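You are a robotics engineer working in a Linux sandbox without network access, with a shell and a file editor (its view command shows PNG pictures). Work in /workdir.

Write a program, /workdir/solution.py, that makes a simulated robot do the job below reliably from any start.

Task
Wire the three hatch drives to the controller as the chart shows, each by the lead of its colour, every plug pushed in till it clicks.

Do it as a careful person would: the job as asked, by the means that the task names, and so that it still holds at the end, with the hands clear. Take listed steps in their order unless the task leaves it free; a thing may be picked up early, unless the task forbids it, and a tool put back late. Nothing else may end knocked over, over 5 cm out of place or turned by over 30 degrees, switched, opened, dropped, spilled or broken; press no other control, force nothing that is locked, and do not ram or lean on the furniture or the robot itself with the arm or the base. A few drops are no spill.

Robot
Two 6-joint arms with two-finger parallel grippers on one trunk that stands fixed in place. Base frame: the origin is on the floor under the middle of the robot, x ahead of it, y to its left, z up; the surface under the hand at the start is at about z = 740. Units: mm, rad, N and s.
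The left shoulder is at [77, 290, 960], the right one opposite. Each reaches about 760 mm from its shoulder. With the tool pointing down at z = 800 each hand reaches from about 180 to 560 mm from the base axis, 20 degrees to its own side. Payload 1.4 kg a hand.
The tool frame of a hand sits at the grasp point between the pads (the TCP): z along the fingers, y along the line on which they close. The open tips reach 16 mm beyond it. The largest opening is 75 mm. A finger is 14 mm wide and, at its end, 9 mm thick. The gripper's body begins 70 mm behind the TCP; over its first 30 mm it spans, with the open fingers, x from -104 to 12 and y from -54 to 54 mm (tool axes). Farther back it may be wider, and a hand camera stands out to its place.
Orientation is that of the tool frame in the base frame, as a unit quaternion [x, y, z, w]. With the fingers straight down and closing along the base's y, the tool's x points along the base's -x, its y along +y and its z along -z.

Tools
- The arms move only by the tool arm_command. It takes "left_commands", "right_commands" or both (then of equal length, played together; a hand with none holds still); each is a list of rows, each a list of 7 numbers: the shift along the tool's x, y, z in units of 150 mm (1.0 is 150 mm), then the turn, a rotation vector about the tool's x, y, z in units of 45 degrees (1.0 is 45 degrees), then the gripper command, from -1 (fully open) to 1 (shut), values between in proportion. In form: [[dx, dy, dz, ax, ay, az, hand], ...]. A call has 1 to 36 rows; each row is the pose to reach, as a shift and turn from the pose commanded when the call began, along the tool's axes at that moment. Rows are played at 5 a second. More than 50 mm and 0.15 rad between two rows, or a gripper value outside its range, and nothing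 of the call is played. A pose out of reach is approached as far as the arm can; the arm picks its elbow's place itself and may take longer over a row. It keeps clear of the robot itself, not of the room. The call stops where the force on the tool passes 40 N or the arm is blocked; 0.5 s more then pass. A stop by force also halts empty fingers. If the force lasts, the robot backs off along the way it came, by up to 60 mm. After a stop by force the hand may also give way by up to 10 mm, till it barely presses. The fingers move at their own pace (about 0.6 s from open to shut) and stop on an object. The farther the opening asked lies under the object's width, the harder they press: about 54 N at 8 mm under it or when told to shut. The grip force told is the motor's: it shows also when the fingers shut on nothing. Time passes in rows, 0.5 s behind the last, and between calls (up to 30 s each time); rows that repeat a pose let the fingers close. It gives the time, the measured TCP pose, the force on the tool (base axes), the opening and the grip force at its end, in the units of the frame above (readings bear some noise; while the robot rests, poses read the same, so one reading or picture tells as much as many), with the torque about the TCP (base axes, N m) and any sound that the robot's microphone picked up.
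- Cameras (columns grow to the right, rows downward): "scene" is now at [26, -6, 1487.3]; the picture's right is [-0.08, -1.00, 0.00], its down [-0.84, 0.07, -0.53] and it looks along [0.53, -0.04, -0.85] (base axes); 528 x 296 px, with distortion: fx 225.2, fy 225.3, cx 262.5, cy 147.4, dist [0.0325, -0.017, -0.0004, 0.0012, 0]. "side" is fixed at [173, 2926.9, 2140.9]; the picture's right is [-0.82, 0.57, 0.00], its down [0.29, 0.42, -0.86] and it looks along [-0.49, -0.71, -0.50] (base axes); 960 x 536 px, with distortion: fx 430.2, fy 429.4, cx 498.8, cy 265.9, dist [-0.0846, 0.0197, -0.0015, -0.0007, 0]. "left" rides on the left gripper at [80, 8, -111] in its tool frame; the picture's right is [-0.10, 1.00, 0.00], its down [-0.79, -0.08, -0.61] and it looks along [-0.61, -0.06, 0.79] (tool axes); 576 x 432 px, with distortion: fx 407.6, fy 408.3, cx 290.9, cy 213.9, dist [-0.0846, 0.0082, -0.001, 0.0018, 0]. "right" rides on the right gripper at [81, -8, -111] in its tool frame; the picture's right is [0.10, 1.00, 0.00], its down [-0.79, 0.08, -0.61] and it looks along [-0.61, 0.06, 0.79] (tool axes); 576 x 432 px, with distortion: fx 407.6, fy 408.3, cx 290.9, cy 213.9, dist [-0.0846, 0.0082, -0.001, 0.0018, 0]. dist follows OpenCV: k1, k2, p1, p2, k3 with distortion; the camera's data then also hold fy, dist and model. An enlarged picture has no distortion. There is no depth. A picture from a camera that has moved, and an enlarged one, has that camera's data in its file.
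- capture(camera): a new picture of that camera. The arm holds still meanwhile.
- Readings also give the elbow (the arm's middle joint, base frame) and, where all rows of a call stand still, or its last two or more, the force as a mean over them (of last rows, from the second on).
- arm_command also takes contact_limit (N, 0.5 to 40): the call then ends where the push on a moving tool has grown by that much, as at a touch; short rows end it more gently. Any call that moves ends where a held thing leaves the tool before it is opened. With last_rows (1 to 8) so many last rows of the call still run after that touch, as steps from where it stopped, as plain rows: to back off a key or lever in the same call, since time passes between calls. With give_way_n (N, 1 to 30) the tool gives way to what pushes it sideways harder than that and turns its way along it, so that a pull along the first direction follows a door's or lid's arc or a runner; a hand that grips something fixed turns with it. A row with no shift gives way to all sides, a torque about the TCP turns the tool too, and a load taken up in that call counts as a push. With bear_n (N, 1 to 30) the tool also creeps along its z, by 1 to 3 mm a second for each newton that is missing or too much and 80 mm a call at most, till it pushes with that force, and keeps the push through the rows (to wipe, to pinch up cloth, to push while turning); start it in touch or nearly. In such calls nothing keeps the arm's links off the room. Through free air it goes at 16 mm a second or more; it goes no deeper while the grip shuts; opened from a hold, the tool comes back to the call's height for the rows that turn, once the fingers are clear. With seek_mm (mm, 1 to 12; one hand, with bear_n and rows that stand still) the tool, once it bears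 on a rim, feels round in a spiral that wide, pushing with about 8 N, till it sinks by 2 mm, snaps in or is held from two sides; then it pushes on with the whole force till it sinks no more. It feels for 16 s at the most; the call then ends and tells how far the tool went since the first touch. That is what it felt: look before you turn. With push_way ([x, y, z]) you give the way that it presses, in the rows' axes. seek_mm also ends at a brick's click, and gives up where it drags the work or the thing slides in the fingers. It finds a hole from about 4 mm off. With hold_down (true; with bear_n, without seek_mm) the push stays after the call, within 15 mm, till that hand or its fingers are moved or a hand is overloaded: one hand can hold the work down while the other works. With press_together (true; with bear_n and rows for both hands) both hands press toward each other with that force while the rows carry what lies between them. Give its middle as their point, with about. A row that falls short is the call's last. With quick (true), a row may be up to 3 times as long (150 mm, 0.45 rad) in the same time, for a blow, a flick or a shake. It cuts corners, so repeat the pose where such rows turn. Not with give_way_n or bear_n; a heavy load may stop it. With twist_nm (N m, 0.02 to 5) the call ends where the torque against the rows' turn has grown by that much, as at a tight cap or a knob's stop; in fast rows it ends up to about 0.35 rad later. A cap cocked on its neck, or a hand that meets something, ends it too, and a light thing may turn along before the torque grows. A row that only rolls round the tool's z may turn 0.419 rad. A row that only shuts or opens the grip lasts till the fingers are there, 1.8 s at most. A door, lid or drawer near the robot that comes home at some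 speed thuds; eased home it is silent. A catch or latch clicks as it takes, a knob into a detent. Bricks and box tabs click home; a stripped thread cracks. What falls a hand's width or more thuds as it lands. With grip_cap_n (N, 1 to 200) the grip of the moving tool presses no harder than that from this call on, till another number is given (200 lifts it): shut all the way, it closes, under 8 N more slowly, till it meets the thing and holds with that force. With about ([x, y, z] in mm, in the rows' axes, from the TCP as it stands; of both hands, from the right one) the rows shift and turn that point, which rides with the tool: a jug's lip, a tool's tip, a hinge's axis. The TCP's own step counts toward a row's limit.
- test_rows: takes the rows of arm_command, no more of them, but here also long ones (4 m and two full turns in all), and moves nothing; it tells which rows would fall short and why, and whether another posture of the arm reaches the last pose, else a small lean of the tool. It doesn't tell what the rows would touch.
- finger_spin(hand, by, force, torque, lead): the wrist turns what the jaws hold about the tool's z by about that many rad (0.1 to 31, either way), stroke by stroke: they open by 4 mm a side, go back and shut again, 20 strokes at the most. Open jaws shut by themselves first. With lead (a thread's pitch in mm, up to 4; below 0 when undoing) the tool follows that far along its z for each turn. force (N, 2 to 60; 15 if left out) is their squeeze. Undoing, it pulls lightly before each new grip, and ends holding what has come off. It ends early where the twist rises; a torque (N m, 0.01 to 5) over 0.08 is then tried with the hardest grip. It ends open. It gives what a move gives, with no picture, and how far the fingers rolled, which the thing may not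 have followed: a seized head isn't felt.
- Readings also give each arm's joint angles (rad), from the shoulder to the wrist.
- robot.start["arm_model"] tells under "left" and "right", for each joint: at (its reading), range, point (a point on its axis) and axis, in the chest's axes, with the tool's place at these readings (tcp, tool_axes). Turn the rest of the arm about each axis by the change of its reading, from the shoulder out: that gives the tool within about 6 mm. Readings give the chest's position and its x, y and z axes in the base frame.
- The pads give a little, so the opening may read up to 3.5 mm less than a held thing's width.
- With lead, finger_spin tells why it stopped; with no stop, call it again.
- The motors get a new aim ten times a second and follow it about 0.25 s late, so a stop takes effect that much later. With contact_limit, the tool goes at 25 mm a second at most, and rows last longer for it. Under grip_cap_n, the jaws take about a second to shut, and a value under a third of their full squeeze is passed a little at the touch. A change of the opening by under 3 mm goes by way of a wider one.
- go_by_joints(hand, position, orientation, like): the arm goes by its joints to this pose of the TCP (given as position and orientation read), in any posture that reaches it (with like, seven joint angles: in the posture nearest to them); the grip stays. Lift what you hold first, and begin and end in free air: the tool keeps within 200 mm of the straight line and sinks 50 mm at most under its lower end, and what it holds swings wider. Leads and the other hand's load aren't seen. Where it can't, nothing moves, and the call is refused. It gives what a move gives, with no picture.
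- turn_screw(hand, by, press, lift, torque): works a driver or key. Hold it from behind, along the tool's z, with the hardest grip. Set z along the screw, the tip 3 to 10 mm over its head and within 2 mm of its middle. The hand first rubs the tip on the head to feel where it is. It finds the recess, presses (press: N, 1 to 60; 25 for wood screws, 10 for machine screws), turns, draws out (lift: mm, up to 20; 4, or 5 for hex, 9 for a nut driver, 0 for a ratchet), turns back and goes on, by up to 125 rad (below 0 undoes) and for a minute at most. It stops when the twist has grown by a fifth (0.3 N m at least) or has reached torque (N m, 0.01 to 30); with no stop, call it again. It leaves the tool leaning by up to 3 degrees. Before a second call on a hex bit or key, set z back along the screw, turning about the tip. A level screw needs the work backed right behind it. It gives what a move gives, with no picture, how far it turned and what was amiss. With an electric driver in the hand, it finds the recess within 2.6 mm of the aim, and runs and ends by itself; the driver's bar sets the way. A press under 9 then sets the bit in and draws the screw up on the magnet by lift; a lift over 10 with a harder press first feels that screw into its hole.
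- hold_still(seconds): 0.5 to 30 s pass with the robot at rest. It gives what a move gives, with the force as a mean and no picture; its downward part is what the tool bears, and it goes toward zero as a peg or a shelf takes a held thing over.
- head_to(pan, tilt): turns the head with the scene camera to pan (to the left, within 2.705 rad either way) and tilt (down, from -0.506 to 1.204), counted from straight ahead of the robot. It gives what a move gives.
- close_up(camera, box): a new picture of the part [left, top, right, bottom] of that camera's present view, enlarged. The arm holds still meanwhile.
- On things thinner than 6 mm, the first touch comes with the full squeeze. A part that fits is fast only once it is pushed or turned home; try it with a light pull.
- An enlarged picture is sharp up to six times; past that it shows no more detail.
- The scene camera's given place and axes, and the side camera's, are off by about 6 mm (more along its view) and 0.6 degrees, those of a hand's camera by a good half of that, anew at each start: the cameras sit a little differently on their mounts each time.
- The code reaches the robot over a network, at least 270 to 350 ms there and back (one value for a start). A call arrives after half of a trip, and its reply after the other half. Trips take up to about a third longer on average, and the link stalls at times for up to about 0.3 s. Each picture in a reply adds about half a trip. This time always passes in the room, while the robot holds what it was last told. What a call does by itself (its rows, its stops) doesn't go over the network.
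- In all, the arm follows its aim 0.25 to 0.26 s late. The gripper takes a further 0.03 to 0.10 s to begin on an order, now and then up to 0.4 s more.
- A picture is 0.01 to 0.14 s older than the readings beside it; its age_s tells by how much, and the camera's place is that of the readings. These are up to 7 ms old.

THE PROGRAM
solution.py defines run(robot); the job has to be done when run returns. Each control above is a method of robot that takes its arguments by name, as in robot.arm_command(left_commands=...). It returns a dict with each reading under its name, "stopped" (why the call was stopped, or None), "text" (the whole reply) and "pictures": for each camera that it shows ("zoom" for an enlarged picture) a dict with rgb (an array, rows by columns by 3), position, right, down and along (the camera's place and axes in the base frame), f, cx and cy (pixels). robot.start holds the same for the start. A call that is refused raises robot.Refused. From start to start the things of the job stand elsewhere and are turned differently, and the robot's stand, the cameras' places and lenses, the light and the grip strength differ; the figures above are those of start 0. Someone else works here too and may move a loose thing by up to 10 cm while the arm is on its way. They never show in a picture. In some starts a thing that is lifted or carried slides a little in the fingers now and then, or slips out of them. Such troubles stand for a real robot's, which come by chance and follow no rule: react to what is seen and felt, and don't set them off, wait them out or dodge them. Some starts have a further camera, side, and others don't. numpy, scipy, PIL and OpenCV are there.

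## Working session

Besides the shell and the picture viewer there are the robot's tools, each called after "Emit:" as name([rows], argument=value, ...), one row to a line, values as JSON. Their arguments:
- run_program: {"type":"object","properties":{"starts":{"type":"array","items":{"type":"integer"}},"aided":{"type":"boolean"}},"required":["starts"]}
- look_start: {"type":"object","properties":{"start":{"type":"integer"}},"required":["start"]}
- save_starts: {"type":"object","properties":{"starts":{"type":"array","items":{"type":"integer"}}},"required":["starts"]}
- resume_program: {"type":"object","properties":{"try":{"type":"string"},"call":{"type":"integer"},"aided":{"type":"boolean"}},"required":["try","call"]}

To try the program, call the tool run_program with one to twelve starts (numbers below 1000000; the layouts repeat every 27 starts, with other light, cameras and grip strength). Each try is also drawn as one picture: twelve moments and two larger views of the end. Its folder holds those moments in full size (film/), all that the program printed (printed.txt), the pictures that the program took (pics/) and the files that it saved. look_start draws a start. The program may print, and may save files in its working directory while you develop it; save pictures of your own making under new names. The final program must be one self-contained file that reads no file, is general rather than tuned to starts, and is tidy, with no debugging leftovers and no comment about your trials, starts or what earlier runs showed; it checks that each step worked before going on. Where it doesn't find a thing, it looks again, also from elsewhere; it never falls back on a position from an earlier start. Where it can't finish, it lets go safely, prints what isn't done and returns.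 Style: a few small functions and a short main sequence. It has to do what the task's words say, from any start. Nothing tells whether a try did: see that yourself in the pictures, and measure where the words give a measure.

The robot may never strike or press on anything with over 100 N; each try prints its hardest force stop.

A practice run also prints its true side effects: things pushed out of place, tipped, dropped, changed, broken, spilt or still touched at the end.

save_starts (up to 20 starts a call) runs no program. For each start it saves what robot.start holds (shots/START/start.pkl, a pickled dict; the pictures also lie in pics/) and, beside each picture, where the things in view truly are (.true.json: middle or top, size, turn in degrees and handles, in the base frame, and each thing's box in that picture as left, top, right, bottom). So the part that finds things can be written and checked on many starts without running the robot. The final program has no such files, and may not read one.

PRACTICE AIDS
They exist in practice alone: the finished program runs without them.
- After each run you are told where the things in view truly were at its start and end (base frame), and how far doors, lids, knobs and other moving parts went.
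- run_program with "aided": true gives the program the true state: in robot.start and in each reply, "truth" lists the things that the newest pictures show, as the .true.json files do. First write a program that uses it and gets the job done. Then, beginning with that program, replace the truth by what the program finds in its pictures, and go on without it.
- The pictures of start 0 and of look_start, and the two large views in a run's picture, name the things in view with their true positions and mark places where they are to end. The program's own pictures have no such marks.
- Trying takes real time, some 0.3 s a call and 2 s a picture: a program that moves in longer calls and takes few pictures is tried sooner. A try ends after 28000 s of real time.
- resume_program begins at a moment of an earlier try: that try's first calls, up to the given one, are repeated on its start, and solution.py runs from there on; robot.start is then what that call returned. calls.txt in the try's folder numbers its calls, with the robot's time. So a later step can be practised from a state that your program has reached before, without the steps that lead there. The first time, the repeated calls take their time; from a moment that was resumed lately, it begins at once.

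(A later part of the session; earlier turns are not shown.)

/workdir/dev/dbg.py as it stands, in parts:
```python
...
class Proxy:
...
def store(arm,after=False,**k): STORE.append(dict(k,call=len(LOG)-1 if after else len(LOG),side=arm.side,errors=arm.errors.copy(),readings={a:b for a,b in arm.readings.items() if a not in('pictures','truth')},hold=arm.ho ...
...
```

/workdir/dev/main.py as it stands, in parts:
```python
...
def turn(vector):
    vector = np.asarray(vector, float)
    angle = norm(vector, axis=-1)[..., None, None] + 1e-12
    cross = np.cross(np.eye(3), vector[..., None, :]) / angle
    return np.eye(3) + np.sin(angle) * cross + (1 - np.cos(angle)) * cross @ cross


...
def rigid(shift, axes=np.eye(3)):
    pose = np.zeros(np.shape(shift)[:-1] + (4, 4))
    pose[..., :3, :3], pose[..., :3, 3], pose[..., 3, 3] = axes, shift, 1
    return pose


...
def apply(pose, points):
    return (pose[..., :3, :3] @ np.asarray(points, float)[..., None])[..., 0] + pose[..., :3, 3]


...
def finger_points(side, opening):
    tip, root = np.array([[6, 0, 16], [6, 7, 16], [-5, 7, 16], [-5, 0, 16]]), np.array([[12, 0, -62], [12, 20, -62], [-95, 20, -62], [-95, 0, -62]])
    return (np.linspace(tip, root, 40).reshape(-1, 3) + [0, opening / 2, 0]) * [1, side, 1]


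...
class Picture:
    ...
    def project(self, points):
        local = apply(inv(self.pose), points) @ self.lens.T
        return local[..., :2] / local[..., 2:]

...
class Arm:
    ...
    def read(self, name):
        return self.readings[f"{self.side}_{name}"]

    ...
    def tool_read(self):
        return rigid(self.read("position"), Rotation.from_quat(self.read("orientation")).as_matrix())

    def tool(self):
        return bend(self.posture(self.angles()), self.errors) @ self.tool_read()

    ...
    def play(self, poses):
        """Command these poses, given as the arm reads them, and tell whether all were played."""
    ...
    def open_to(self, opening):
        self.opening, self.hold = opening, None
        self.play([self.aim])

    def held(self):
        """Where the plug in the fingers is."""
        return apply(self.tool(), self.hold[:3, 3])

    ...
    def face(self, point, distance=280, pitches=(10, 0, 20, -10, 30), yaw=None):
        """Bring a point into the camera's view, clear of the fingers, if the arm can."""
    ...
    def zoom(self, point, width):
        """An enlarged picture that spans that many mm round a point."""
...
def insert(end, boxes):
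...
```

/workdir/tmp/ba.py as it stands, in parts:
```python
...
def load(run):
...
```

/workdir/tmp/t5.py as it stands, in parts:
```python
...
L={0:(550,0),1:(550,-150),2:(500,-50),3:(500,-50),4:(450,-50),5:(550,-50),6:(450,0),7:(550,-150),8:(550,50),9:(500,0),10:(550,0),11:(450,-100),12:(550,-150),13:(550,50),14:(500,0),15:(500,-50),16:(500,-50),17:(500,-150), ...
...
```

```bash
cd /workdir && cat tmp/press.py && grep -v '  mv' runs/021_start18/trace.txt | sed -n 1,110p | cut -c1-170
```

```text
import sys,re,glob,numpy as np
sys.path.insert(0,'tmp'); sys.path.insert(0,'dev')
from t5 import L
np.set_printoptions(precision=1,suppress=True,linewidth=220,sign=' ',floatmode='fixed')
Y={'drive 1':385,'drive 2':237.5,'drive 3':90,'controller A':-100,'controller B':-166,'controller C':-232}
def vec(t): return np.array(t.split(),float)
def presses(run):
  for f in sorted(glob.glob(f'runs/{run}_start*/trace.txt')):
    s=int(re.search(r'start(\d+)',f)[1]); face,y0=L[s%27]; cur=None
    for l in open(f):
        m=re.search(r'\d+ (red|yellow|blue) (drive \d|controller \w) try',l)
        if m: name=m[2]; col=m[1]; S=np.array([face-2,y0+Y[name],782])
        m=re.search(r'(\d+)  (before|slid) \[(.*?)\]( T\[(.*?)\] (\d+))?',l)
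        if m:
            if m[2]=='before':
                if cur: yield cur
                cur=dict(s=s,name=name,col=col,call=int(m[1]),pressed=[])
            cur[m[2]]=vec(m[3]); cur[m[2]+'T']=vec(m[5])-S if m[5] else np.zeros(3); cur[m[2]+'tilt']=m[6]
        m=re.search(r'pressed \[(.*?)\] (.*)',l)
        if m: cur['pressed'].append((vec(m[1])[0],'S' if 'snap' in m[2] else ''))
        if 'stopped' in l and cur: cur['stop']=1
    if cur: yield cur
if __name__=='__main__':
    for c in presses(sys.argv[1]):
        if len(sys.argv)>2 and not eval(sys.argv[2]): continue
        if 'slid' in c: print(c['s'],c['call'],c['col'][0],c['name'][-1],c['before'],c['beforeT'],c['beforetilt'],'slid',c['slid'][0],c['slidT'],c['slidtilt'],*['%.0f%s'%p for p in c['pressed']],'stop'*('stop' in c))
 17 left sockets [547.5 280.3 782.  549.3 133.7 782.  551.1 -13.3 782. ] fit 0.2 [ 0.2  0.1 -0.3  0.3] 8 20 mount [-0.4  2.3 -1.5  0.2 -0.  -0. ]
 34 right sockets [ 547.3 -200.6  782.   547.7 -266.1  782.   548.  -331.8  782. ] fit 0.1 [ 0.5 -0.  -0.1  0. ] 8 28 mount [ 3.6 -0.7  1.6  0.   0.2  0.1]
 37 chart [('red', 'B'), ('yellow', 'C'), ('blue', 'A')]
 37 blue controller A try 0 t 101.3
 39  found [ 421.5 -342.2  747.1] -82.0 T[ 424 -341  747] 90
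 42   roll -0.6 [np.float64(0.92), np.float64(0.93), np.float64(0.92)]
 42  hover (40, -4.5, 0, 0) [ 423.2 -343.5  746.9] -83.1 tilt [0.5 0. ] 0.93 T[ 424 -341  747] 90
 44  down [-1.2  1.  -0.5] T[ 424 -341  747] 90
 45  width 13.7
 48  hold tip [-6.5 -0.3 -5.2] pitch 39.6 0.39 tilt 1.1
 49  ring [ 548.4 -198.1  781.3] 1.00 rel [-55.8  19.1  68.9] T[ 494 -181  850] 91
 51  hold tip [-5.7 -0.4 -5.4] pitch 39.9 0.41 tilt -0.6
 52  ring [ 548.7 -200.3  782. ] 0.33 rel [-48.8   1.7  -5.9] T[ 501 -199  776] 89
 54  before [-31.2  -0.1  -0.2] T[ 518 -200  782] 90
 56  slid [-24.2   0.2  -0.2] T[ 525 -200  782] 90
 57    ! heard: snap
 57  pressed [-13.   -1.3   3. ] ['heard: snap'] [-22.5, -1.1, 2.2]
 61 red drive 1 try 0 t 51.2
 63  found [415.8 325.5 747.1] 87.0 T[419 327 747] 90
 66   roll -2.7 [np.float64(0.89), np.float64(0.9), np.float64(0.9)]
 66  hover (40, -4.5, 0, 0) [415.  326.1 747.8] 86.2 tilt [-2.3  0. ] 0.90 T[419 327 747] 90
 68  down [-1.4  0.9  0. ] T[419 327 747] 90
 69  width 13.7
 72  hold tip [-7.  -0.3 -4. ] pitch 37.8 0.38 tilt 2.0
 73  ring [548.8 278.1 782. ] 1.00 rel [-58.1 -16.1  58.7] T[492 264 839] 93
 75  hold tip [-7.2 -0.3 -3.7] pitch 37.9 0.40 tilt -0.2
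 76  ring [548.9 280.3 781.1] 0.32 rel [-49.1  -2.1  -4.8] T[501 278 777] 90
 79  before [-31.7   0.3   0.6] T[518 281 782] 91
 81  slid [-24.7   0.2   0.1] T[525 281 782] 90
 82  pressed [-13.1   2.    3. ] [] [-22.7, -0.6, 2.6]
 83    ! heard: snap | stopped in row 3 (left hand): the arm was blocked (hand on something outside); the commanded pose is now the measured one
 83  pressed [-17.6   0.5   0.8] ['heard: snap'] [1.8, -1.4, -4.8]
 86 yellow controller C try 0 t 151.2
 88  found [ 392.2 -427.2  747. ] -83.0 T[ 395 -424  747] 90
 91   roll -0.8 [np.float64(0.89), np.float64(0.88), np.float64(0.84)]
 91  hover (40, -4.5, 0, 0) [ 394.1 -425.5  747. ] -84.3 tilt [0.4 0. ] 0.89 T[ 395 -424  747] 90
 94  down [-0.8  0.4 -1.2] T[ 395 -424  747] 90
 95  width 13.8
 98  hold tip [-8.1 -0.5 -5.7] pitch 39.8 0.37 tilt 0.8
 99  ring [ 549. -328.  781.] 1.00 rel [-50.2  18.1  64.9] T[ 499 -312  846] 90
101  hold tip [-8.2 -0.7 -5.7] pitch 39.7 0.37 tilt -0.3
102  ring [ 549.6 -328.8  781.6] 0.39 rel [-48.7   1.4  -7.7] T[ 500 -329  775] 89
105  before [-30.9   0.2   0.7] T[ 518 -330  783] 89
107  slid [-24.    0.4  -0.1] T[ 525 -330  783] 89
108    ! heard: snap | stopped in row 8 (right hand): the arm was blocked (hand on something outside); the commanded pose is now the measured one
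108  pressed [-15.8   0.9   0.4] ['heard: snap'] [0.1, 0.5, -3.8]
111 blue drive 3 try 0 t 203.0
113  found [353.1 245.6 747.1] 82.1 T[355 247 747] 90
116   roll 0.4 [np.float64(0.89), np.float64(0.89), np.float64(0.89)]
116  hover (40, -4.5, 0, 0) [351.2 246.1 748.5] 82.3 tilt [-2.  0.] 0.89 T[355 247 747] 90
121  down [-0.4  0.3 -1.6] T[355 247 747] 90
122  width 13.5
125  hold tip [-6.8 -0.4 -5.5] pitch 39.1 0.37 tilt 0.6
126  ring [549.5 -11.8 783.3] 1.00 rel [-54.7 -22.1  60.7] T[494 -32 841] 91
128  hold tip [-6.5 -0.2 -5.3] pitch 39.0 0.37 tilt -0.4
129  ring [550.7 -10.  783.5] 0.49 rel [-49.9  -0.5  -6.6] T[499  -9 775] 90
131  before [-31.4   0.3   0.9] T[517  -9 783] 90
133  slid [-24.2   0.7   0.1] T[525  -9 782] 89
134  pressed [-12.4   5.1   2.3] [] [-19.3, 2.2, -0.5]
135    ! stopped in row 3 (left hand): the arm was blocked (hand on something outside); the commanded pose is now the measured one
135  pressed [-16.9   1.9   0.7] [] [-2.4, 0.4, -3.0]
140  hold tip [-6.6 -0.3 -5.5] pitch 39.3 0.37 tilt -0.3
141  ring [550.9  -9.6 783.3] 0.33 rel [-47.5  -0.5  -3.5] T[501 -10 778] 90
145  before [-31.3   0.1  -0.3] T[518  -9 781] 91
147  slid [-23.5   0.3  -0.3] T[525  -9 782] 91
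148  pressed [-12.   5.   2.] [] [-20.9, 3.5, 1.4]
149  pressed [-9.3  7.2  3.1] [] [-33.2, 6.5, 1.1]
155  hold tip [-6.7 -0.1 -5.5] pitch 38.7 0.37 tilt 0.2
156  ring [551.3  -9.8 783.2] 0.37 rel [-49.   -0.2  -4.3] T[500  -9 777] 91
161  before [-30.   -0.9  -0.7] T[519 -10 781] 91
163  slid [-23.3   0.3   0. ] T[526  -9 782] 90
164  pressed [-12.9   5.    2.3] [] [-24.4, 7.0, 2.5]
165    ! stopped in row 3 (left hand): the arm was blocked (hand on something outside); the commanded pose is now the measured one
165  pressed [-17.6   1.9   1. ] [] [-2.1, -0.3, -3.2]
170  hold tip [-6.8 -0.  -5.5] pitch 38.6 0.36 tilt 0.4
171  ring [551.7 -10.1 783.2] 0.26 rel [-48.1   1.1  -3.5] T[502  -8 778] 91
176  before [-30.5  -0.3   1.7] T[519 -10 783] 90
178  slid [-24.7   0.9   0.4] T[525  -9 782] 90
179  pressed [-13.2   5.5   2.5] [] [-20.4, 2.6, 0.7]
180    ! stopped in row 3 (left hand): the arm was blocked (hand on something outside); the commanded pose is now the measured one
180  pressed [-18.1   2.3   1.4] [] [-2.4, 0.3, -3.3]
180 TROUBLE the plug did not click
181  put down [426.7 265.6 747.5] 50.0
187 blue drive 3 try 1 t 394.7
189  found [428.9 271.9 747.1] 53.3 T[430 272 747] 90
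192   roll 0.4 [np.float64(0.92), np.float64(0.91), np.float64(0.92)]
192  hover (40, -4.5, 0, 0) [429.2 272.4 746.7] 53.8 tilt [-0.5  0. ] 0.92 T[430 272 747] 90
196  down [-0.1  1.7 -0.5] T[430 272 747] 90
197  width 13.5
200  hold tip [-4.7 -0.  -5.7] pitch 40.3 0.39 tilt 0.2
201  ring [549.6 -12.1 783.2] 1.00 rel [-52.3 -19.3  62.5] T[497 -29 843] 91
204  hold tip [-4.4 -0.5 -5.8] pitch 40.3 0.38 tilt 0.3
205  ring [549.7  -9.6 783.7] 0.37 rel [-45.9  -2.6  -5.6] T[502 -12 776] 91
209  before [-30.3  -0.7   0.9] T[518 -10 783] 91
211  slid [-23.5   0.5   0. ] T[525  -9 782] 90
212  pressed [-12.7   4.9   1.8] [] [-23.0, 7.2, 0.5]
213    ! stopped in row 3 (left hand): the arm was blocked (hand on something outside); the commanded pose is now the measured one
213  pressed [-17.5   1.9   0.6] [] [-2.1, -0.9, -3.1]
217  hold tip [-4.7 -0.6 -5.8] pitch 40.1 0.37 tilt 0.3
218  ring [549.8 -10.1 783.4] 0.20 rel [-45.    1.1  -2.5] T[503  -8 779] 91
221  before [-30.5   0.4   0.7] T[517  -9 783] 90
223  slid [-23.3   0.9  -0.3] T[525  -9 782] 90
224  pressed [-12.5   5.5   2.2] [] [-21.8, 3.7, -0.9]
225  pressed [-9.9  7.7  3. ] [] [-34.4, 7.7, 1.8]
228  hold tip [-4.4 -0.5 -6. ] pitch 40.3 0.39 tilt -0.2
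229  ring [550.   -9.6 783.7] 0.40 rel [-48.1  -0.1  -5.3] T[500  -9 777] 90
231  before [-31.2   0.4  -1.3] T[517  -9 781] 91
233  slid [-23.7   0.8  -0.4] T[525  -9 782] 90
234  pressed [-13.    5.3   2.3] [] [-22.7, 6.5, -0.2]
235    ! stopped in row 3 (left hand): the arm was blocked (hand on something outside); the commanded pose is now the measured one
```

```bash
cd /workdir && cat > tmp/press.py <<'EOF'
import sys,re,glob,numpy as np
sys.path.insert(0,'tmp'); sys.path.insert(0,'dev')
from t5 import L
np.set_printoptions(precision=1,suppress=True,linewidth=220,sign=' ',floatmode='fixed')
Y={'drive 1':380,'drive 2':235.3,'drive 3':90.5,'controller A':-100,'controller B':-164.5,'controller C':-230}
def vec(t): return np.array(t.replace(',',' ').split(),float)
def presses(run):
  for f in sorted(glob.glob(f'runs/{run}_start*/trace.txt')):
    s=int(re.search(r'start(\d+)',f)[1]); face,y0=L[s%27]; cur=None; hold=None
    for l in open(f):
        m=re.search(r'\d+ (red|yellow|blue) (drive \d|controller \w) try',l)
        if m: name=m[2]; col=m[1]; S=np.array([face-2,y0+Y[name],782])
        m=re.search(r'hold tip \[(.*?)\] pitch (\S+)',l)
        if m: hold=np.r_[vec(m[1]),float(m[2])]
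        m=re.search(r'(\d+)  (before|slid) \[(.*?)\]( T\[(.*?)\] (\d+))?',l)
        if m:
            if m[2]=='before':
                if cur: yield cur
                cur=dict(s=s,name=name,col=col,call=int(m[1]),pressed=[],hold=hold,S=S,snap=False)
            cur[m[2]]=vec(m[3]); cur[m[2]+'T']=vec(m[5])-S if m[5] else np.zeros(3); cur[m[2]+'tilt']=m[6]
        m=re.search(r'pressed \[(.*?)\] \[(.*?)\] \[(.*?)\]',l)
        if m: cur['pressed'].append((vec(m[1]),'S' if 'snap' in m[2] else '',vec(m[3]))); cur['snap']|='snap' in m[2]
        if 'stopped' in l and cur: cur['stop']=1
    if cur: yield cur
if __name__=='__main__':
    for c in presses(sys.argv[1]):
        if len(sys.argv)>2 and not eval(sys.argv[2]): continue
        if 'slid' in c: print(c['s'],c['call'],c['col'][0],c['name'][-1],'hold',c['hold'][[0,2,3]],c['slid'],'T',c['slidT'].astype(int),c['slidtilt'],*['%s%s F%.0f'%(p[0].round().astype(int),p[1],p[2][0]) for p in c['pressed']],'stop'*('stop' in c))
EOF
python3 - <<'EOF'
import sys; sys.path.insert(0,'/workdir/tmp'); import os; os.chdir('/workdir')
from press import *
import collections
P=list(presses('021'))
c=collections.Counter((p['name'],p['S'][0]+2,p['snap']) for p in P)
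for n in Y:
    print(n,[(f,c[(n,f,True)],c[(n,f,False)]) for f in (450,500,550)])
EOF
python3 tmp/press.py 021 "c['snap']"
```

```text
drive 1 [(450, 3, 9), (500, 0, 24), (550, 4, 23)]
drive 2 [(450, 4, 10), (500, 1, 8), (550, 5, 1)]
drive 3 [(450, 3, 8), (500, 2, 16), (550, 6, 17)]
controller A [(450, 4, 0), (500, 2, 0), (550, 4, 24)]
controller B [(450, 4, 5), (500, 1, 4), (550, 4, 14)]
controller C [(450, 3, 16), (500, 1, 0), (550, 5, 5)]
0 69 y C hold [-8.3 -5.6 37.8] [-23.0  -0.1  -0.3] T [-22  -1   0] 89 [-13  -1   2] F-21 [-17   0   1]S F1 stop
0 112 b 3 hold [-11.0  -2.3  38.3] [-23.5   0.5   0.1] T [-24   0   0] 90 [-10   4   3]S F-20 
0 136 y 2 hold [-7.6 -3.5 38.8] [-23.5   0.6  -0.4] T [-23   0   0] 91 [-15   0   1]S F-1 stop
0 204 r 1 hold [-5.6 -4.8 40.5] [-23.4  -0.0   0.1] T [-23   0   0] 91 [-16  -1   1]S F1 stop
0 281 r B hold [-7.1 -6.2 40.4] [-24.2  -0.2   0.2] T [-23  -1   0] 89 [-12  -1   2]S F-22 
1 308 b A hold [-12.0  -5.4  38.9] [-23.2  -0.3  -1.2] T [-24   0   0] 89 [-14   0  -1]S F1 stop
1 351 b 3 hold [-4.7 -3.0 41.8] [-23.7  -0.8   1.0] T [-23   0   1] 91 [-11   4   1] F-21 [-8  5  1]S F-31 
1 376 y 2 hold [-8.7 -4.5 38.0] [-23.2   0.5  -0.1] T [-24   0   0] 91 [-10   2   1]S F-19 
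1 418 y C hold [-5.0 -3.8 41.0] [-24.8   0.2  -0.6] T [-23  -1   0] 90 [-14   1   2]S F-22 
1 453 r B hold [-6.4 -5.5 40.2] [-24.4   1.4   0.5] T [-23  -1   0] 91 [-13   2   3]S F-23 
10 56 r B hold [-6.0 -4.9 39.8] [-24.3  -0.3  -0.1] T [-23   0   0] 89 [-13  -1   2]S F-24 
10 80 y 2 hold [-10.3  -5.7  38.2] [-23.2   0.1  -0.4] T [-24   0   0] 89 [-10   2   3]S F-22 
10 177 b A hold [-10.5  -5.0  37.7] [-22.5   0.5  -2.2] T [-23   1  -1] 89 [-10  -1   2]S F-20 
10 224 b 3 hold [-7.5 -4.8 38.5] [-24.0   0.2  -0.3] T [-23   0   0] 90 [-10   3   2]S F-17 
10 335 y C hold [-8.5 -5.8 38.8] [-23.5  -0.2  -0.2] T [-23   0   1] 89 [-11   0   2] F-22 [-16   0   0]S F0 stop
10 428 r 1 hold [-9.9 -5.5 39.0] [-21.5  -2.1   1.8] T [-24   1   2] 89 [-12  -3   0]S F0 stop
12 69 r 1 hold [-7.6 -5.0 40.1] [-23.0   0.1   0.1] T [-23   0   0] 90 [-16   0   1]S F0 stop
12 98 y C hold [-9.0 -3.9 37.5] [-24.8   0.3   0.1] T [-23   0   0] 90 [-16   1   0]S F0 stop
12 139 y 2 hold [-5.7 -4.3 41.1] [-24.3   0.6   0.3] T [-23   0   0] 91 [-13   2   3] F-21 [-17   1   1]S F-2 stop
12 164 b A hold [-11.0  -4.1  37.0] [-24.6  -0.1   0.1] T [-23   0   0] 90 [-16   0   0]S F0 stop
12 251 r B hold [-9.6 -5.5 38.4] [-23.2   1.0  -0.0] T [-23   0   0] 89 [-11   2   3]S F-22 
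12 312 b 3 hold [-8.6 -4.7 39.0] [-23.4  -0.8   0.3] T [-24   0   1] 91 [-8  2  2]S F-17 
14 87 b A hold [-6.7 -5.7 39.7] [-23.4  -0.0   0.1] T [-23   0   0] 90 [-11  -2   2]S F-22 
14 180 b 3 hold [-9.6 -4.8 39.5] [-22.4   0.3  -1.1] T [-24   0  -1] 91 [-9  0  0]S F-17 
18 54 b A hold [-5.7 -5.4 39.9] [-24.2   0.2  -0.2] T [-23   0   0] 90 [-13  -1   3]S F-22 
18 79 r 1 hold [-7.2 -3.7 37.9] [-24.7   0.2   0.1] T [-23   1   0] 90 [-13   2   3] F-23 [-18   0   1]S F2 stop
18 105 y C hold [-8.2 -5.7 39.7] [-24.0   0.4  -0.1] T [-23   0   1] 89 [-16   1   0]S F0 stop
18 407 b 3 hold [-8.1 -2.7 37.2] [-23.4   0.4  -0.3] T [-23   0   0] 90 [-10   5   2]S F-23 
18 441 y 2 hold [-6.8 -5.8 39.7] [-23.9  -0.7  -0.3] T [-23   0   0] 90 [-12   2   2] F-20 [-16   0   0]S F-0 stop
19 55 b A hold [-4.1 -2.5 41.8] [-23.8  -0.2   0.2] T [-23  -1   0] 90 [-11  -4   3]S F-22 
19 78 r B hold [-6.8 -4.0 39.7] [-23.5  -0.2  -0.3] T [-23   0   0] 91 [-10  -3   3]S F-20 
19 167 b 3 hold [-7.7 -4.9 40.3] [-23.9   0.6  -0.1] T [-23   0   0] 90 [-10   4   3]S F-19 
19 208 y C hold [-4.7 -4.1 40.6] [-24.0  -0.8   0.0] T [-23  -1   0] 90 [-12  -3   3]S F-23 
19 321 y 2 hold [-6.4 -5.9 40.2] [-22.7   0.8  -0.8] T [-23   0   0] 91 [-11   2   2] F-23 [-16   0   0]S F1 stop
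19 419 r 1 hold [-10.5  -2.8  37.8] [-23.8  -0.1   0.1] T [-23   0   0] 90 [-15  -1   0]S F1 stop
21 253 b 3 hold [-7.1 -5.6 39.9] [-22.6   0.8  -0.1] T [-25   0   0] 91 [-9  3  1]S F-19 
21 348 r B hold [-8.3 -4.4 38.8] [-24.8  -0.3  -1.7] T [-23   0  -1] 89 [-16   0   0]S F1 stop
21 372 b A hold [-8.3 -4.1 39.4] [-24.3  -0.5  -0.2] T [-23   0   0] 90 [-11  -2   3]S F-20 
21 397 y C hold [-10.2  -3.5  37.7] [-23.9   0.2  -0.2] T [-23   0   0] 89 [-15   1   1]S F1 stop
21 497 y 2 hold [-8.2 -5.4 40.0] [-23.2   0.1  -0.1] T [-23   0   0] 90 [-14   0   0]S F-0 stop
23 73 r B hold [-4.7 -3.8 40.3] [-23.9  -0.0   0.7] T [-23   0  -1] 91 [-16   0   1]S F0 stop
23 97 y C hold [-5.7 -5.1 40.0] [-24.1   0.7   0.1] T [-24   0  -1] 92 [-15   1   1]S F0 stop
23 185 y 2 hold [-6.5 -5.4 39.5] [-21.4  -0.2  -0.7] T [-23   0   0] 91 [-10   3   3] F-20 [-14   1   0]S F-1 stop
23 220 b A hold [-8.8 -3.5 38.6] [-23.2  -0.7   0.0] T [-24  -1  -1] 91 [-14   0   1]S F1 stop
23 316 r 1 hold [-6.4 -4.4 41.6] [-22.2  -0.2  -0.3] T [-23   1   0] 91 [-14  -1   0]S F2 stop
4 71 b 3 hold [-8.4 -5.2 37.9] [-23.9   0.3  -0.4] T [-23   0   0] 91 [-10   4   2]S F-18 
4 95 b A hold [-7.2 -5.2 40.1] [-23.5   0.0  -0.2] T [-24   0   0] 89 [-10  -2   2]S F-19 
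4 121 r 1 hold [-6.3 -5.7 40.2] [-22.6  -0.6  -0.2] T [-23   1   0] 90 [-11   0   3]S F-23 
4 147 y C hold [-6.5 -4.1 40.0] [-23.5  -0.2  -0.5] T [-23   0   0] 90 [-16   0   0]S F0 stop
4 279 r B hold [-9.3 -3.4 38.2] [-23.5   1.1  -0.9] T [-23   0  -1] 90 [-11  -1   3]S F-21 
4 316 y 2 hold [-5.3 -7.0 43.5] [-23.4  -0.0   2.1] T [-24   0   1] 94 [-14  -1   0]S F1 stop
6 54 b A hold [-6.6 -4.8 40.1] [-22.6  -0.4   0.1] T [-23  -1   0] 90 [-10  -3   2]S F-21 
6 156 b 3 hold [-10.9  -5.4  38.7] [-22.0   0.4  -0.7] T [-24   0   0] 89 [-9  2  1]S F-19 
6 213 r B hold [-6.7 -5.7 39.0] [-23.1  -0.4   0.1] T [-23  -1   0] 90 [-11  -2   3]S F-22 
6 238 y 2 hold [-8.1 -4.0 39.3] [-24.8   0.2  -0.3] T [-23   0   0] 90 [-12   1   2]S F-20 
8 391 b 3 hold [-6.4 -4.8 40.0] [-23.7   0.9   0.1] T [-23   0   0] 90 [-12   4   4]S F-21 
```

```bash
cd /workdir && python3 tmp/press.py 021 "not c['snap']" | awk 'NR%3==1' | sed 's/  */ /g'
```

```text
0 163 r 1 hold [-4.3 -5.1 37.6] [-23.2 -1.0 0.2] T [-23 0 0] 91 [-14 -3 4] F-24 [-19 -2 1] F1 stop
1 110 r 1 hold [-7.0 -6.0 40.0] [-22.9 0.1 -0.5] T [-23 1 0] 90 [-11 1 2] F-23 [-16 0 0] F1 stop
1 140 r 1 hold [-6.8 -6.0 40.1] [-22.5 0.4 1.4] T [-23 1 2] 91 [-16 0 0] F-1 stop
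1 195 r 1 hold [-5.6 -5.9 40.7] [-22.6 0.6 -2.3] T [-23 1 -2] 91 [-12 2 2] F-22 [-17 1 0] F0 stop
1 254 r 1 hold [-5.3 -6.3 40.4] [-23.2 0.2 -0.4] T [-23 1 0] 91 [-13 1 2] F-22 [-18 0 1] F0 stop
1 333 b 3 hold [-4.8 -2.4 41.2] [-22.4 0.7 0.6] T [-23 1 1] 91 [-10 4 0] F-20 [-15 1 0] F-5 stop
1 489 r 1 hold [-6.5 -5.8 39.3] [-23.2 -0.9 -0.0] T [-23 0 0] 90 [-12 0 2] F-24 [-17 -1 1] F-0 stop
1 527 r 1 hold [-7.2 -5.6 39.1] [-23.2 -0.1 -0.2] T [-24 1 0] 90 [-18 -1 0] F0 stop
10 127 b A hold [-5.4 -5.4 38.7] [-24.7 -0.7 -2.6] T [-23 0 -2] 90 [-14 -2 2] F-20 [-19 -2 0] F-1 stop
10 259 y C hold [-4.5 -5.5 40.6] [-24.4 -0.4 -0.2] T [-22 0 0] 90 [-14 -1 2] F-24 [-19 0 1] F0 stop
10 364 r 1 hold [-7.0 -5.7 35.5] [-24.2 0.2 -1.1] T [-23 3 -1] 90 [-14 -3 2] F-22 [-18 -3 0] F-0 stop
10 397 r 1 hold [-5.7 -5.1 33.6] [-25.3 0.3 0.5] T [-23 1 0] 90 [-16 0 3] F-24 [-21 -1 2] F1 stop
12 209 r B hold [-2.9 -2.6 37.8] [-27.5 0.8 -4.6] T [-24 -1 -6] 90 [-35 2 -8] F-2 stop
14 124 b 3 hold [-5.4 -3.7 40.2] [-23.4 0.9 -1.5] T [-23 0 -1] 91 [-13 1 0] F-20 [-17 2 -1] F-0 stop
14 204 r 1 hold [-4.6 -5.7 40.8] [-24.0 1.2 -0.8] T [-24 5 0] 91 [-19 2 1] F-23 [-32 -1 -4] F-2 stop
14 251 r 1 hold [-4.5 -5.5 40.8] [-23.3 -0.1 -0.3] T [-23 3 0] 91 [-14 -1 0] F-21 [-19 -2 -1] F-1 stop
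14 313 r 1 hold [-5.3 -4.3 39.9] [-23.1 -0.4 -1.9] T [-23 3 -1] 91 [-15 -1 0] F-24 [-19 -2 0] F1 stop
14 370 r 1 hold [-4.7 -5.9 40.0] [-23.4 0.4 0.2] T [-23 4 0] 92 [-15 -1 1] F-20 [-19 -2 0] F-0 stop
14 433 r 1 hold [-7.0 -4.6 40.1] [-24.0 -2.1 -1.5] T [-24 1 -1] 91 [-12 -2 0] F-20 [-17 -3 -1] F-1 stop
14 471 r 1 hold [-6.9 -4.9 39.9] [-24.3 0.8 0.7] T [-24 5 1] 91 [-13 -1 0] F-21 [-17 -2 -1] F0 stop
14 532 r 1 hold [-5.8 -6.1 40.2] [-23.1 1.7 -1.3] T [-24 5 -1] 92 [-14 0 1] F-19 [-18 -1 0] F-1 stop
14 587 y 2 hold [-3.8 -6.1 40.7] [-24.8 1.3 -2.5] T [-25 0 -3] 92 [-19 0 0] F-1 stop
18 131 b 3 hold [-6.5 -5.3 39.0] [-24.2 0.7 0.1] T [-23 0 0] 89 [-12 5 2] F-19 [-17 2 1] F-2 stop
18 176 b 3 hold [-6.8 -5.5 38.6] [-24.7 0.9 0.4] T [-23 0 0] 90 [-13 6 2] F-20 [-18 2 1] F-2 stop
18 231 b 3 hold [-4.4 -6.0 40.3] [-23.7 0.8 -0.4] T [-23 0 0] 90 [-13 5 2] F-23 [-18 2 1] F-4 stop
18 284 b 3 hold [-3.9 -5.7 41.0] [-23.1 0.5 -0.3] T [-24 0 0] 90 [-12 5 2] F-20 [-9 7 3] F-33 
18 339 b 3 hold [-4.3 -4.7 40.7] [-22.9 0.8 -0.6] T [-23 0 0] 90 [-13 5 2] F-20 [-17 2 1] F-1 stop
18 377 b 3 hold [-4.4 -5.1 39.9] [-23.7 0.2 2.2] T [-23 0 2] 90 [-14 5 3] F-23 [-18 2 1] F-3 stop
19 115 b 3 hold [-5.6 -5.2 41.0] [-23.9 0.4 -0.1] T [-23 0 0] 90 [-12 4 3] F-24 [-17 1 0] F-1 stop
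19 233 y 2 hold [-3.7 -5.5 40.8] [-23.7 -0.0 -0.7] T [-23 0 0] 90 [-14 2 2] F-24 [-18 0 0] F2 stop
19 272 y 2 hold [-4.2 -6.1 40.6] [-24.8 0.8 -1.5] T [-24 0 -1] 89 [-14 2 3] F-23 [-18 0 1] F2 stop
19 348 r 1 hold [-3.6 -3.5 39.8] [-22.7 -0.8 0.0] T [-22 0 0] 90 [-14 -2 3] F-27 [-18 -2 1] F0 stop
19 387 r 1 hold [-4.6 -3.6 39.5] [-22.9 -1.2 1.3] T [-23 -1 1] 90 [-13 -1 3] F-22 [-18 -1 1] F0 stop
21 81 b 3 hold [-5.0 -6.5 35.7] [-23.4 0.5 -0.5] T [-23 0 0] 91 [-15 4 1] F-23 [-20 1 0] F-2 stop
21 137 b 3 hold [-6.3 -6.1 39.8] [-23.0 0.0 0.2] T [-24 0 0] 90 [-10 4 1] F-20 [-8 5 3] F-29 
21 186 b 3 hold [-5.5 -3.4 39.7] [-23.2 0.5 -0.7] T [-23 0 -1] 91 [-11 4 1] F-21 [-16 1 0] F-2 stop
21 223 b 3 hold [-5.0 -3.8 39.4] [-23.6 0.2 1.8] T [-23 0 1] 91 [-13 4 2] F-23 [-17 2 1] F-3 stop
21 305 r B hold [-3.1 -4.3 41.5] [-25.0 -0.9 -0.5] T [-22 0 0] 90 [-14 -2 3] F-22 [-19 -1 0] F-0 stop
21 445 y 2 hold [-4.7 -5.5 41.3] [-25.3 0.9 -3.2] T [-24 0 -3] 90 [-13 3 2] F-23 [-18 1 -1] F-2 stop
21 521 r 1 hold [-2.9 -4.8 40.5] [-24.1 -1.3 0.2] T [-23 0 0] 90 [-14 -1 3] F-26 [-19 -2 1] F0 stop
21 559 r 1 hold [-4.0 -4.4 39.9] [-23.1 -0.7 1.1] T [-23 -1 1] 90 [-14 0 3] F-26 [-18 0 1] F0 stop
23 145 y 2 hold [-4.9 -6.2 40.5] [-22.0 -0.1 -2.1] T [-24 0 -2] 91 [-11 3 2] F-24 [-15 1 0] F-1 stop
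23 261 r 1 hold [-1.3 -2.7 40.9] [-22.8 0.0 0.2] T [-24 1 0] 90 [-14 1 3] F-24 [-19 0 0] F1 stop
4 194 r B hold [-5.6 -4.2 38.0] [-24.2 -0.3 -0.1] T [-23 0 0] 90 [-13 -1 3] F-25 [-18 0 1] F1 stop
4 230 r B hold [-5.9 -3.8 37.8] [-27.1 -2.3 -2.4] T [-26 -2 -2] 89 [-18 -1 0] F-0 stop
6 109 b 3 hold [-4.9 -4.3 40.3] [-25.2 0.5 -1.7] T [-23 0 -2] 90 [-15 3 1] F-22 [-20 2 0] F-1 stop
6 276 y C hold [-5.5 -4.8 40.7] [-23.2 -0.4 -0.5] T [-23 -1 0] 90 [-12 -2 3] F-20 [-16 0 0] F1 stop
6 312 y C hold [-5.5 -4.7 40.6] [-22.8 0.1 1.3] T [-23 0 2] 90 [-12 -2 3] F-22 [-16 -1 0] F1 stop
6 371 y C hold [-2.3 -1.9 41.4] [-23.8 -0.6 -0.6] T [-23 -1 0] 90 [-15 -2 2] F-23 [-19 -1 0] F-1 stop
6 426 y C hold [-4.5 -4.7 39.8] [-23.1 -0.7 -0.6] T [-23 -1 0] 90 [-13 -2 2] F-22 [-18 -1 0] F2 stop
6 485 y C hold [-5.4 -5.3 39.3] [-23.6 -0.2 -0.2] T [-23 -1 0] 90 [-13 -2 2] F-22 [-18 0 1] F2 stop
6 531 y C hold [-4.9 -5.4 39.0] [-24.1 -1.3 -0.1] T [-23 -1 0] 90 [-18 -1 0] F-1 stop
8 68 b A hold [-4.4 -3.3 37.3] [-24.9 -0.8 -0.6] T [-23 0 -1] 91 [-15 -4 2] F-22 [-20 -2 0] F-3 stop
8 122 b A hold [-4.3 -4.0 39.7] [-24.6 -1.7 -2.0] T [-23 -2 -2] 90 [-13 -4 2] F-20 [-18 -2 1] F-2 stop
8 159 b A hold [-4.7 -4.2 40.0] [-25.0 -0.8 0.2] T [-23 -1 0] 90 [-14 -4 3] F-21 [-18 -2 1] F-2 stop
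8 211 b A hold [-4.6 -4.7 39.0] [-24.6 -1.1 0.2] T [-23 -1 0] 90 [-14 -4 2] F-23 [-12 -5 4] F-34 
8 265 b A hold [-4.9 -3.8 39.0] [-24.9 -0.3 -0.2] T [-23 0 0] 90 [-14 -3 2] F-18 [-18 -1 1] F-2 stop
8 325 b A hold [-7.2 -4.8 35.7] [-25.5 -1.0 0.0] T [-23 -1 0] 91 [-13 -4 2] F-20 [-18 -2 1] F-2 stop
8 361 b A hold [-7.2 -4.3 35.0] [-25.6 -1.3 0.3] T [-23 -1 0] 89 [-14 -4 3] F-21 [-19 -2 1] F-0 stop
8 460 r B hold [-4.8 -2.6 40.6] [-24.6 -0.5 -0.4] T [-22 -1 0] 90 [-14 -2 2] F-25 [-19 -1 0] F-1 stop
8 514 r B hold [-5.7 -5.0 37.1] [-25.9 -1.3 0.2] T [-23 -1 0] 90 [-16 -3 3] F-20 [-20 -2 1] F-0 stop
8 569 r B hold [-4.1 -3.7 39.6] [-25.7 -0.3 0.2] T [-23 0 0] 90 
```

```bash
cd /workdir && grep -v '  mv' runs/021_start8/trace.txt | sed -n 1,32p | cut -c1-150; sed -n 60,76p runs/021_start8/calls.txt | cut -c1-150; python3 - <<'EOF'
import pickle
L=pickle.load(open('/workdir/runs/021_start8/log.pkl','rb'))
print(L[0][2]['pictures'].keys())
for i in range(66,76): print(i,L[i][0],list(L[i][1].keys()),L[i][2]['time_s'])
EOF
```

```text
 17 left sockets [551.2 435.2 782.  549.4 285.8 782.  548.3 137.  782. ] fit 0.2 [ 0.2 -0.  -0.6  0.1] 8 30 mount [-1.5 -0.6 -4.9  0.1  0.   0. ]
 34 right sockets [ 556.1  -46.9  782.   554.9 -113.4  782.   553.9 -179.7  782. ] fit 0.2 [ 0.4  0.5 -0.2 -0.5] 8 23 mount [ 1.4 -1.3  6.2  0.1 -0.  
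 37 chart [('red', 'B'), ('yellow', 'C'), ('blue', 'A')]
 37 blue controller A try 0 t 105.7
 39  found [ 502.9 -160.6  747.1] -90.2 T[ 501 -159  747] 90
 42   roll -0.7 [np.float64(0.92), np.float64(0.92), np.float64(0.77)]
 42  hover (40, -4.5, 12, 0) [ 500.3 -162.9  747. ] -89.2 tilt [0.1 0. ] 0.92 T[ 501 -159  747] 90
 45  down [0.4 0.6 0.9] T[ 501 -159  747] 90
 46  width 13.4
 49  hold tip [-4.2 -0.  -4.9] pitch 42.0 0.43 tilt -2.3
 50  ring [551.8 -48.8 783.3] 1.00 rel [-52.3  22.   57.1] T[498 -28 838] 88
 53  hold tip [-4.1  0.3 -3.3] pitch 37.0 0.46 tilt 5.0
 54  ring [551.8 -51.1 783.4] 0.30 rel [-45.7   3.2  -4.6] T[504 -47 777] 96
 58  before [-30.8   0.6   0.5] T[520 -49 782] 90
 60  slid [-25.3  -0.8   0.1] T[525 -51 782] 90
 61  pressed [-15.7  -3.9   2.5] [] [-24.3, -5.5, 0.4]
 62    ! stopped in row 3 (right hand): the arm was blocked (hand on something outside); the commanded pose is now the measured one
 62  pressed [-20.7  -1.8   1.2] [] [-1.3, 0.9, -3.2]
 65  hold tip [-4.4  0.1 -3.3] pitch 37.3 0.43 tilt 0.4
 66  ring [551.9 -50.9 783.2] 0.24 rel [-44.6  -2.1  -5.3] T[505 -52 776] 91
 68  before [-30.2  -0.8  -0.4] T[520 -51 782] 92
 70  slid [-24.9  -0.8  -0.6] T[525 -50 781] 91
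 71  pressed [-14.9  -4.    2. ] [] [-21.7, -2.5, -0.6]
 72    ! stopped in row 3 (right hand): the arm was blocked (hand on something outside); the commanded pose is now the measured one
 72  pressed [-19.7  -2.    0.5] [] [-2.6, 0.7, -2.9]
 76  hold tip [-4.3  0.  -3.3] pitch 37.0 0.44 tilt 0.5
 77  ring [552.  -51.  783.2] 0.26 rel [-46.3  -0.3  -4.7] T[504 -51 777] 91
 80  before [-30.8  -0.1  -0.9] T[519 -50 781] 90
 82  slid [-24.9  -0.8   0.1] T[525 -51 782] 90
 83  pressed [-15.6  -3.8   2.6] [] [-25.7, -5.7, 0.2]
 84    ! stopped in row 3 (right hand): the arm was blocked (hand on something outside); the commanded pose is now the measured one
 84  pressed [-20.7  -1.8   1.3] [] [-2.9, -0.3, -4.3]
60 155.3 s close_up
61 157.9 s arm_command
62 159.9 s arm_command
63 162.6 s arm_command
64 164.8 s arm_command
65 165.1 s close_up
66 165.7 s close_up
67 168.1 s arm_command
68 168.4 s close_up
69 170.6 s arm_command
70 170.9 s close_up
71 173.6 s arm_command
72 175.5 s arm_command
73 178.2 s arm_command
74 180.3 s arm_command
75 182.2 s arm_command
76 182.6 s close_up
dict_keys(['scene', 'right', 'left', 'side'])Traceback (most recent call last):
  File "<stdin>", line 4, in <module>
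KeyError: 'time_s'
```

```bash
cd /workdir && cat > tmp/harness.py <<'EOF'
import sys,pickle,numpy as np,cv2
sys.path.insert(0,'/workdir/dev')
import main as M, dbg
dbg.ECHO=True
def arms(robot,run,call):
    L=pickle.load(open(f'/workdir/runs/{run}/log.pkl','rb')); S=pickle.load(open(f'/workdir/runs/{run}/store.pkl','rb'))
    now=robot.start
    class R:
        start=L[0][2]; Refused=robot.Refused
        def __getattr__(s,n): return getattr(robot,n)
    r=dbg.Proxy(R()); out={}
    for side in('left','right'):
        a=M.Arm(r,side)
        for n,k,q in L[1:call+1]:
            if n=='arm_command':
                a.readings.update(q)
                if side+'_commands' in k:
                    row=np.array(k[side+'_commands'][-1]); a.opening=(1-row[6])*37.5
                    a.aim=a.tool_read() if q['stopped'] else a.aim@M.rigid(row[:3]*150,M.turn(row[3:6]*np.pi/4))
        ss=[s for s in S if s['side']==side]
        if ss:
            a.errors=ss[0]['errors']; ss=[s for s in ss if s['call']<=call]
            if ss: a.hold=ss[-1]['hold']
        out[side]=a
    return r,out['left'],out['right'],[s for s in S if s['call']<=call]
def save(name,p): cv2.imwrite(name,p.rgb[...,::-1])
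EOF
cat > solution.py <<'EOF'
import sys; sys.path.insert(0,'/workdir/tmp')
from harness import *
def run(robot):
    r,left,right,S=arms(robot,'021_start8',71)
    sock=S[-1]['socket']
    p=right.zoom(right.held(),80); save('own.png',p)
    print([ (t['name'],t['centre'],t.get('tilt')) for t in dbg.LOG[-1][2].get('truth',[]) if 'blue plug' in t['name']])
    print(right.held()-sock, right.read('force'))
    for i,(yaw,pitch,d) in enumerate([(-80,35,330),(-65,30,330),(-90,40,380)]):
        ok=left.face(sock+[-10,0,15],d,[pitch,pitch-10],yaw); print(ok,left.tool()[:3,3])
        if ok:
            p=left.zoom(sock+[-10,0,15],130); 
            im=p.rgb[...,::-1].copy()
            for s in(-1,1):
                for a in p.project(M.apply(right.tool(),M.finger_points(s,14))): cv2.circle(im,tuple(np.round(a).astype(int).tolist()),1,(0,255,0),-1)
            cv2.imwrite(f'side{i}.png',np.hstack([p.rgb[...,::-1],im]))
EOF
```

```text
(no output)
```

Emit:
resume_program(try="021_start8", call=71, aided=true)

```text
start 8: the program ran to its end; ended at 188 s after 7 calls; force stops 0; side effects: hatch lead blue b is still touched; picture: runs/022_start8/film.png
truly, at the start (base frame, mm): red lead middle [404.0, 166.0, 744.0]; red plug middle [409.0, -134.0, 747.0], turned -177.0 degrees; yellow lead middle [383.0, 34.0, 744.0]; yellow plug middle [392.0, 333.0, 747.0], turned -169.0 degrees; yellow plug middle [386.0, -261.0, 747.0], turned -76.0 degrees; blue lead middle [501.0, 145.0, 743.0]; blue plug middle [495.0, 449.0, 747.0], turned -61.0 degrees; blue plug middle [501.0, -159.0, 747.0], turned -123.0 degrees
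truly, at the end (base frame, mm): red lead middle [404.0, 166.0, 743.0]; red plug middle [409.0, -134.0, 747.0], turned 123.0 degrees; yellow lead middle [383.0, 34.0, 743.0]; yellow plug middle [392.0, 333.0, 747.0], turned -160.0 degrees; blue lead middle [452.0, 159.0, 750.0]; blue plug middle [496.0, 439.0, 747.0], turned -27.0 degrees; blue plug middle [529.0, -50.0, 781.0], turned 163.0 degrees; wiring chart middle [834.0, -176.0, 873.0], turned -93.0 degrees
[('blue plug', [496.0, 439.0, 747.0], 90), ('blue plug', [529.0, -50.0, 781.0], 93)]
[-14.9  -4.    2. ] [-21.7, -2.5, -0.6]
True [511.9 100.3 921.4]
True [475.2  75.4 929.7]
True [534.9 159.8 928.4]
```

```bash
cd /workdir && ls runs/022_start8; python3 -c "
import cv2,numpy as np
d='runs/022_start8/'
cv2.imwrite('tmp/m.png',np.vstack([cv2.imread(d+f'side{i}.png') for i in range(3)]))"
```

```text
calls.txt
film
film.png
own.png
pics
printed.txt
side0.png
side1.png
side2.png
solution.py
```

View /workdir/tmp/m.png

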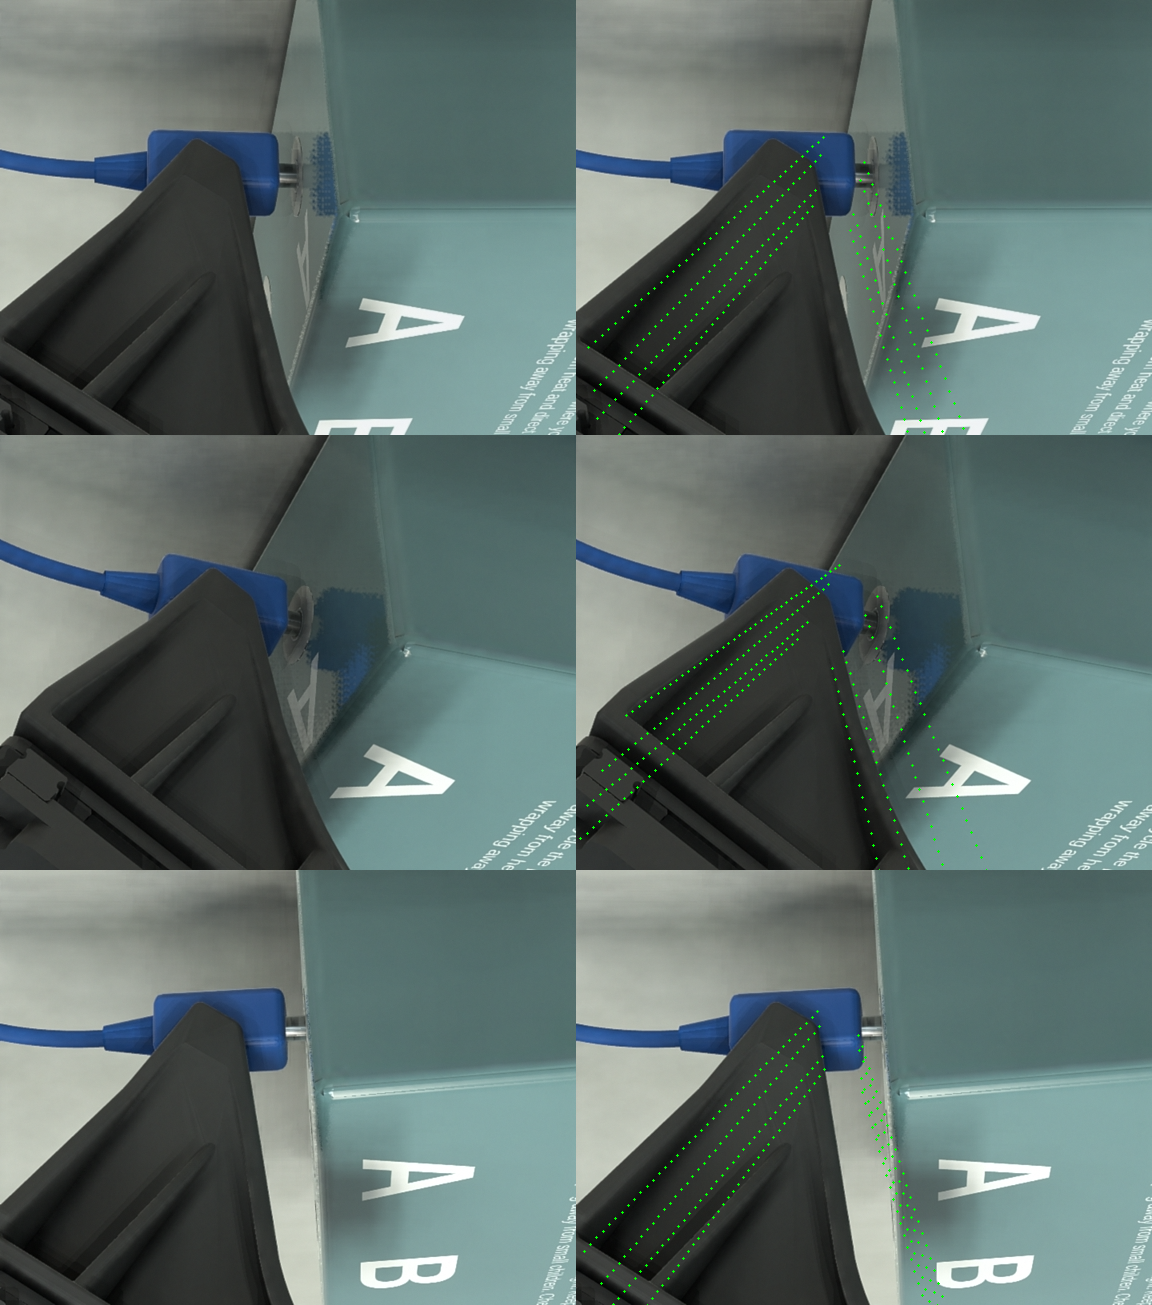

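```bash
cd /workdir && cat > solution.py <<'EOF'
import sys; sys.path.insert(0,'/workdir/tmp')
from harness import *
def run(robot):
    r,left,right,S=arms(robot,'021_start8',71)
    sock=S[-1]['socket']; hold=right.hold; ims=[]
    left.face(sock+[-10,0,15],380,[40],-90)
    def shot(tag):
        p=left.zoom(sock+[-10,0,15],130); ims.append(p.rgb[...,::-1].copy())
        print(tag,[ (t['centre'],t.get('tilt')) for t in dbg.LOG[-1][2].get('truth',[]) if 'blue plug' in t['name'] and t['centre'][1]<100],
          M.apply(right.tool(),hold[:3,3])-sock, right.read('force'), right.read('ft_torque'), right.read('grip_width'))
    shot('pressed')
    right.open_to(22); shot('opened')
    right.play([right.aim]*3); shot('waited')
    right.play([M.rigid([4,0,0])@right.aim]*3); shot('more')
    cv2.imwrite('all.png',np.vstack([np.hstack(ims[:2]),np.hstack(ims[2:])]))
EOF
```

```text
(no output)
```

Emit:
resume_program(try="021_start8", call=71, aided=true)

```text
start 8: the program ran to its end; ended at 185 s after 8 calls; force stops 0; side effects: hatch controller is still touched; picture: runs/023_start8/film.png
truly, at the start (base frame, mm): red lead middle [404.0, 166.0, 744.0]; red plug middle [409.0, -134.0, 747.0], turned -177.0 degrees; yellow lead middle [383.0, 34.0, 744.0]; yellow plug middle [392.0, 333.0, 747.0], turned -169.0 degrees; yellow plug middle [386.0, -261.0, 747.0], turned -76.0 degrees; blue lead middle [501.0, 145.0, 743.0]; blue plug middle [495.0, 449.0, 747.0], turned -61.0 degrees; blue plug middle [501.0, -159.0, 747.0], turned -123.0 degrees
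truly, at the end (base frame, mm): red lead middle [404.0, 166.0, 743.0]; red plug middle [375.0, 461.0, 747.0], turned -88.0 degrees; yellow lead middle [383.0, 34.0, 743.0]; yellow plug middle [392.0, 333.0, 747.0], turned -160.0 degrees; blue lead middle [451.0, 159.0, 750.0]; blue plug middle [496.0, 439.0, 747.0], turned -25.0 degrees; blue plug middle [529.0, -50.0, 781.0], turned 152.0 degrees; wiring chart middle [834.0, -176.0, 873.0], turned -93.0 degrees
pressed [([529.0, -50.0, 781.0], 93)] [-14.9  -4.    2. ] [-21.7, -2.5, -0.6] [0.03, -0.16, -0.24] 13.4
opened [([529.0, -50.0, 781.0], 92)] [-14.6  -0.3   0.7] [-22.1, -1.5, 1.3] [-0.01, -0.39, -0.3] 21.4
waited [([529.0, -50.0, 781.0], 92)] [-14.5  -0.3   0.7] [-22.6, -1.7, 1.1] [0.1, -0.43, -0.3] 21.4
more [([529.0, -50.0, 781.0], 92)] [-14.7  -0.5   0.6] [-24.8, -3.3, 2.3] [0.04, -0.47, -0.38] 21.4
```

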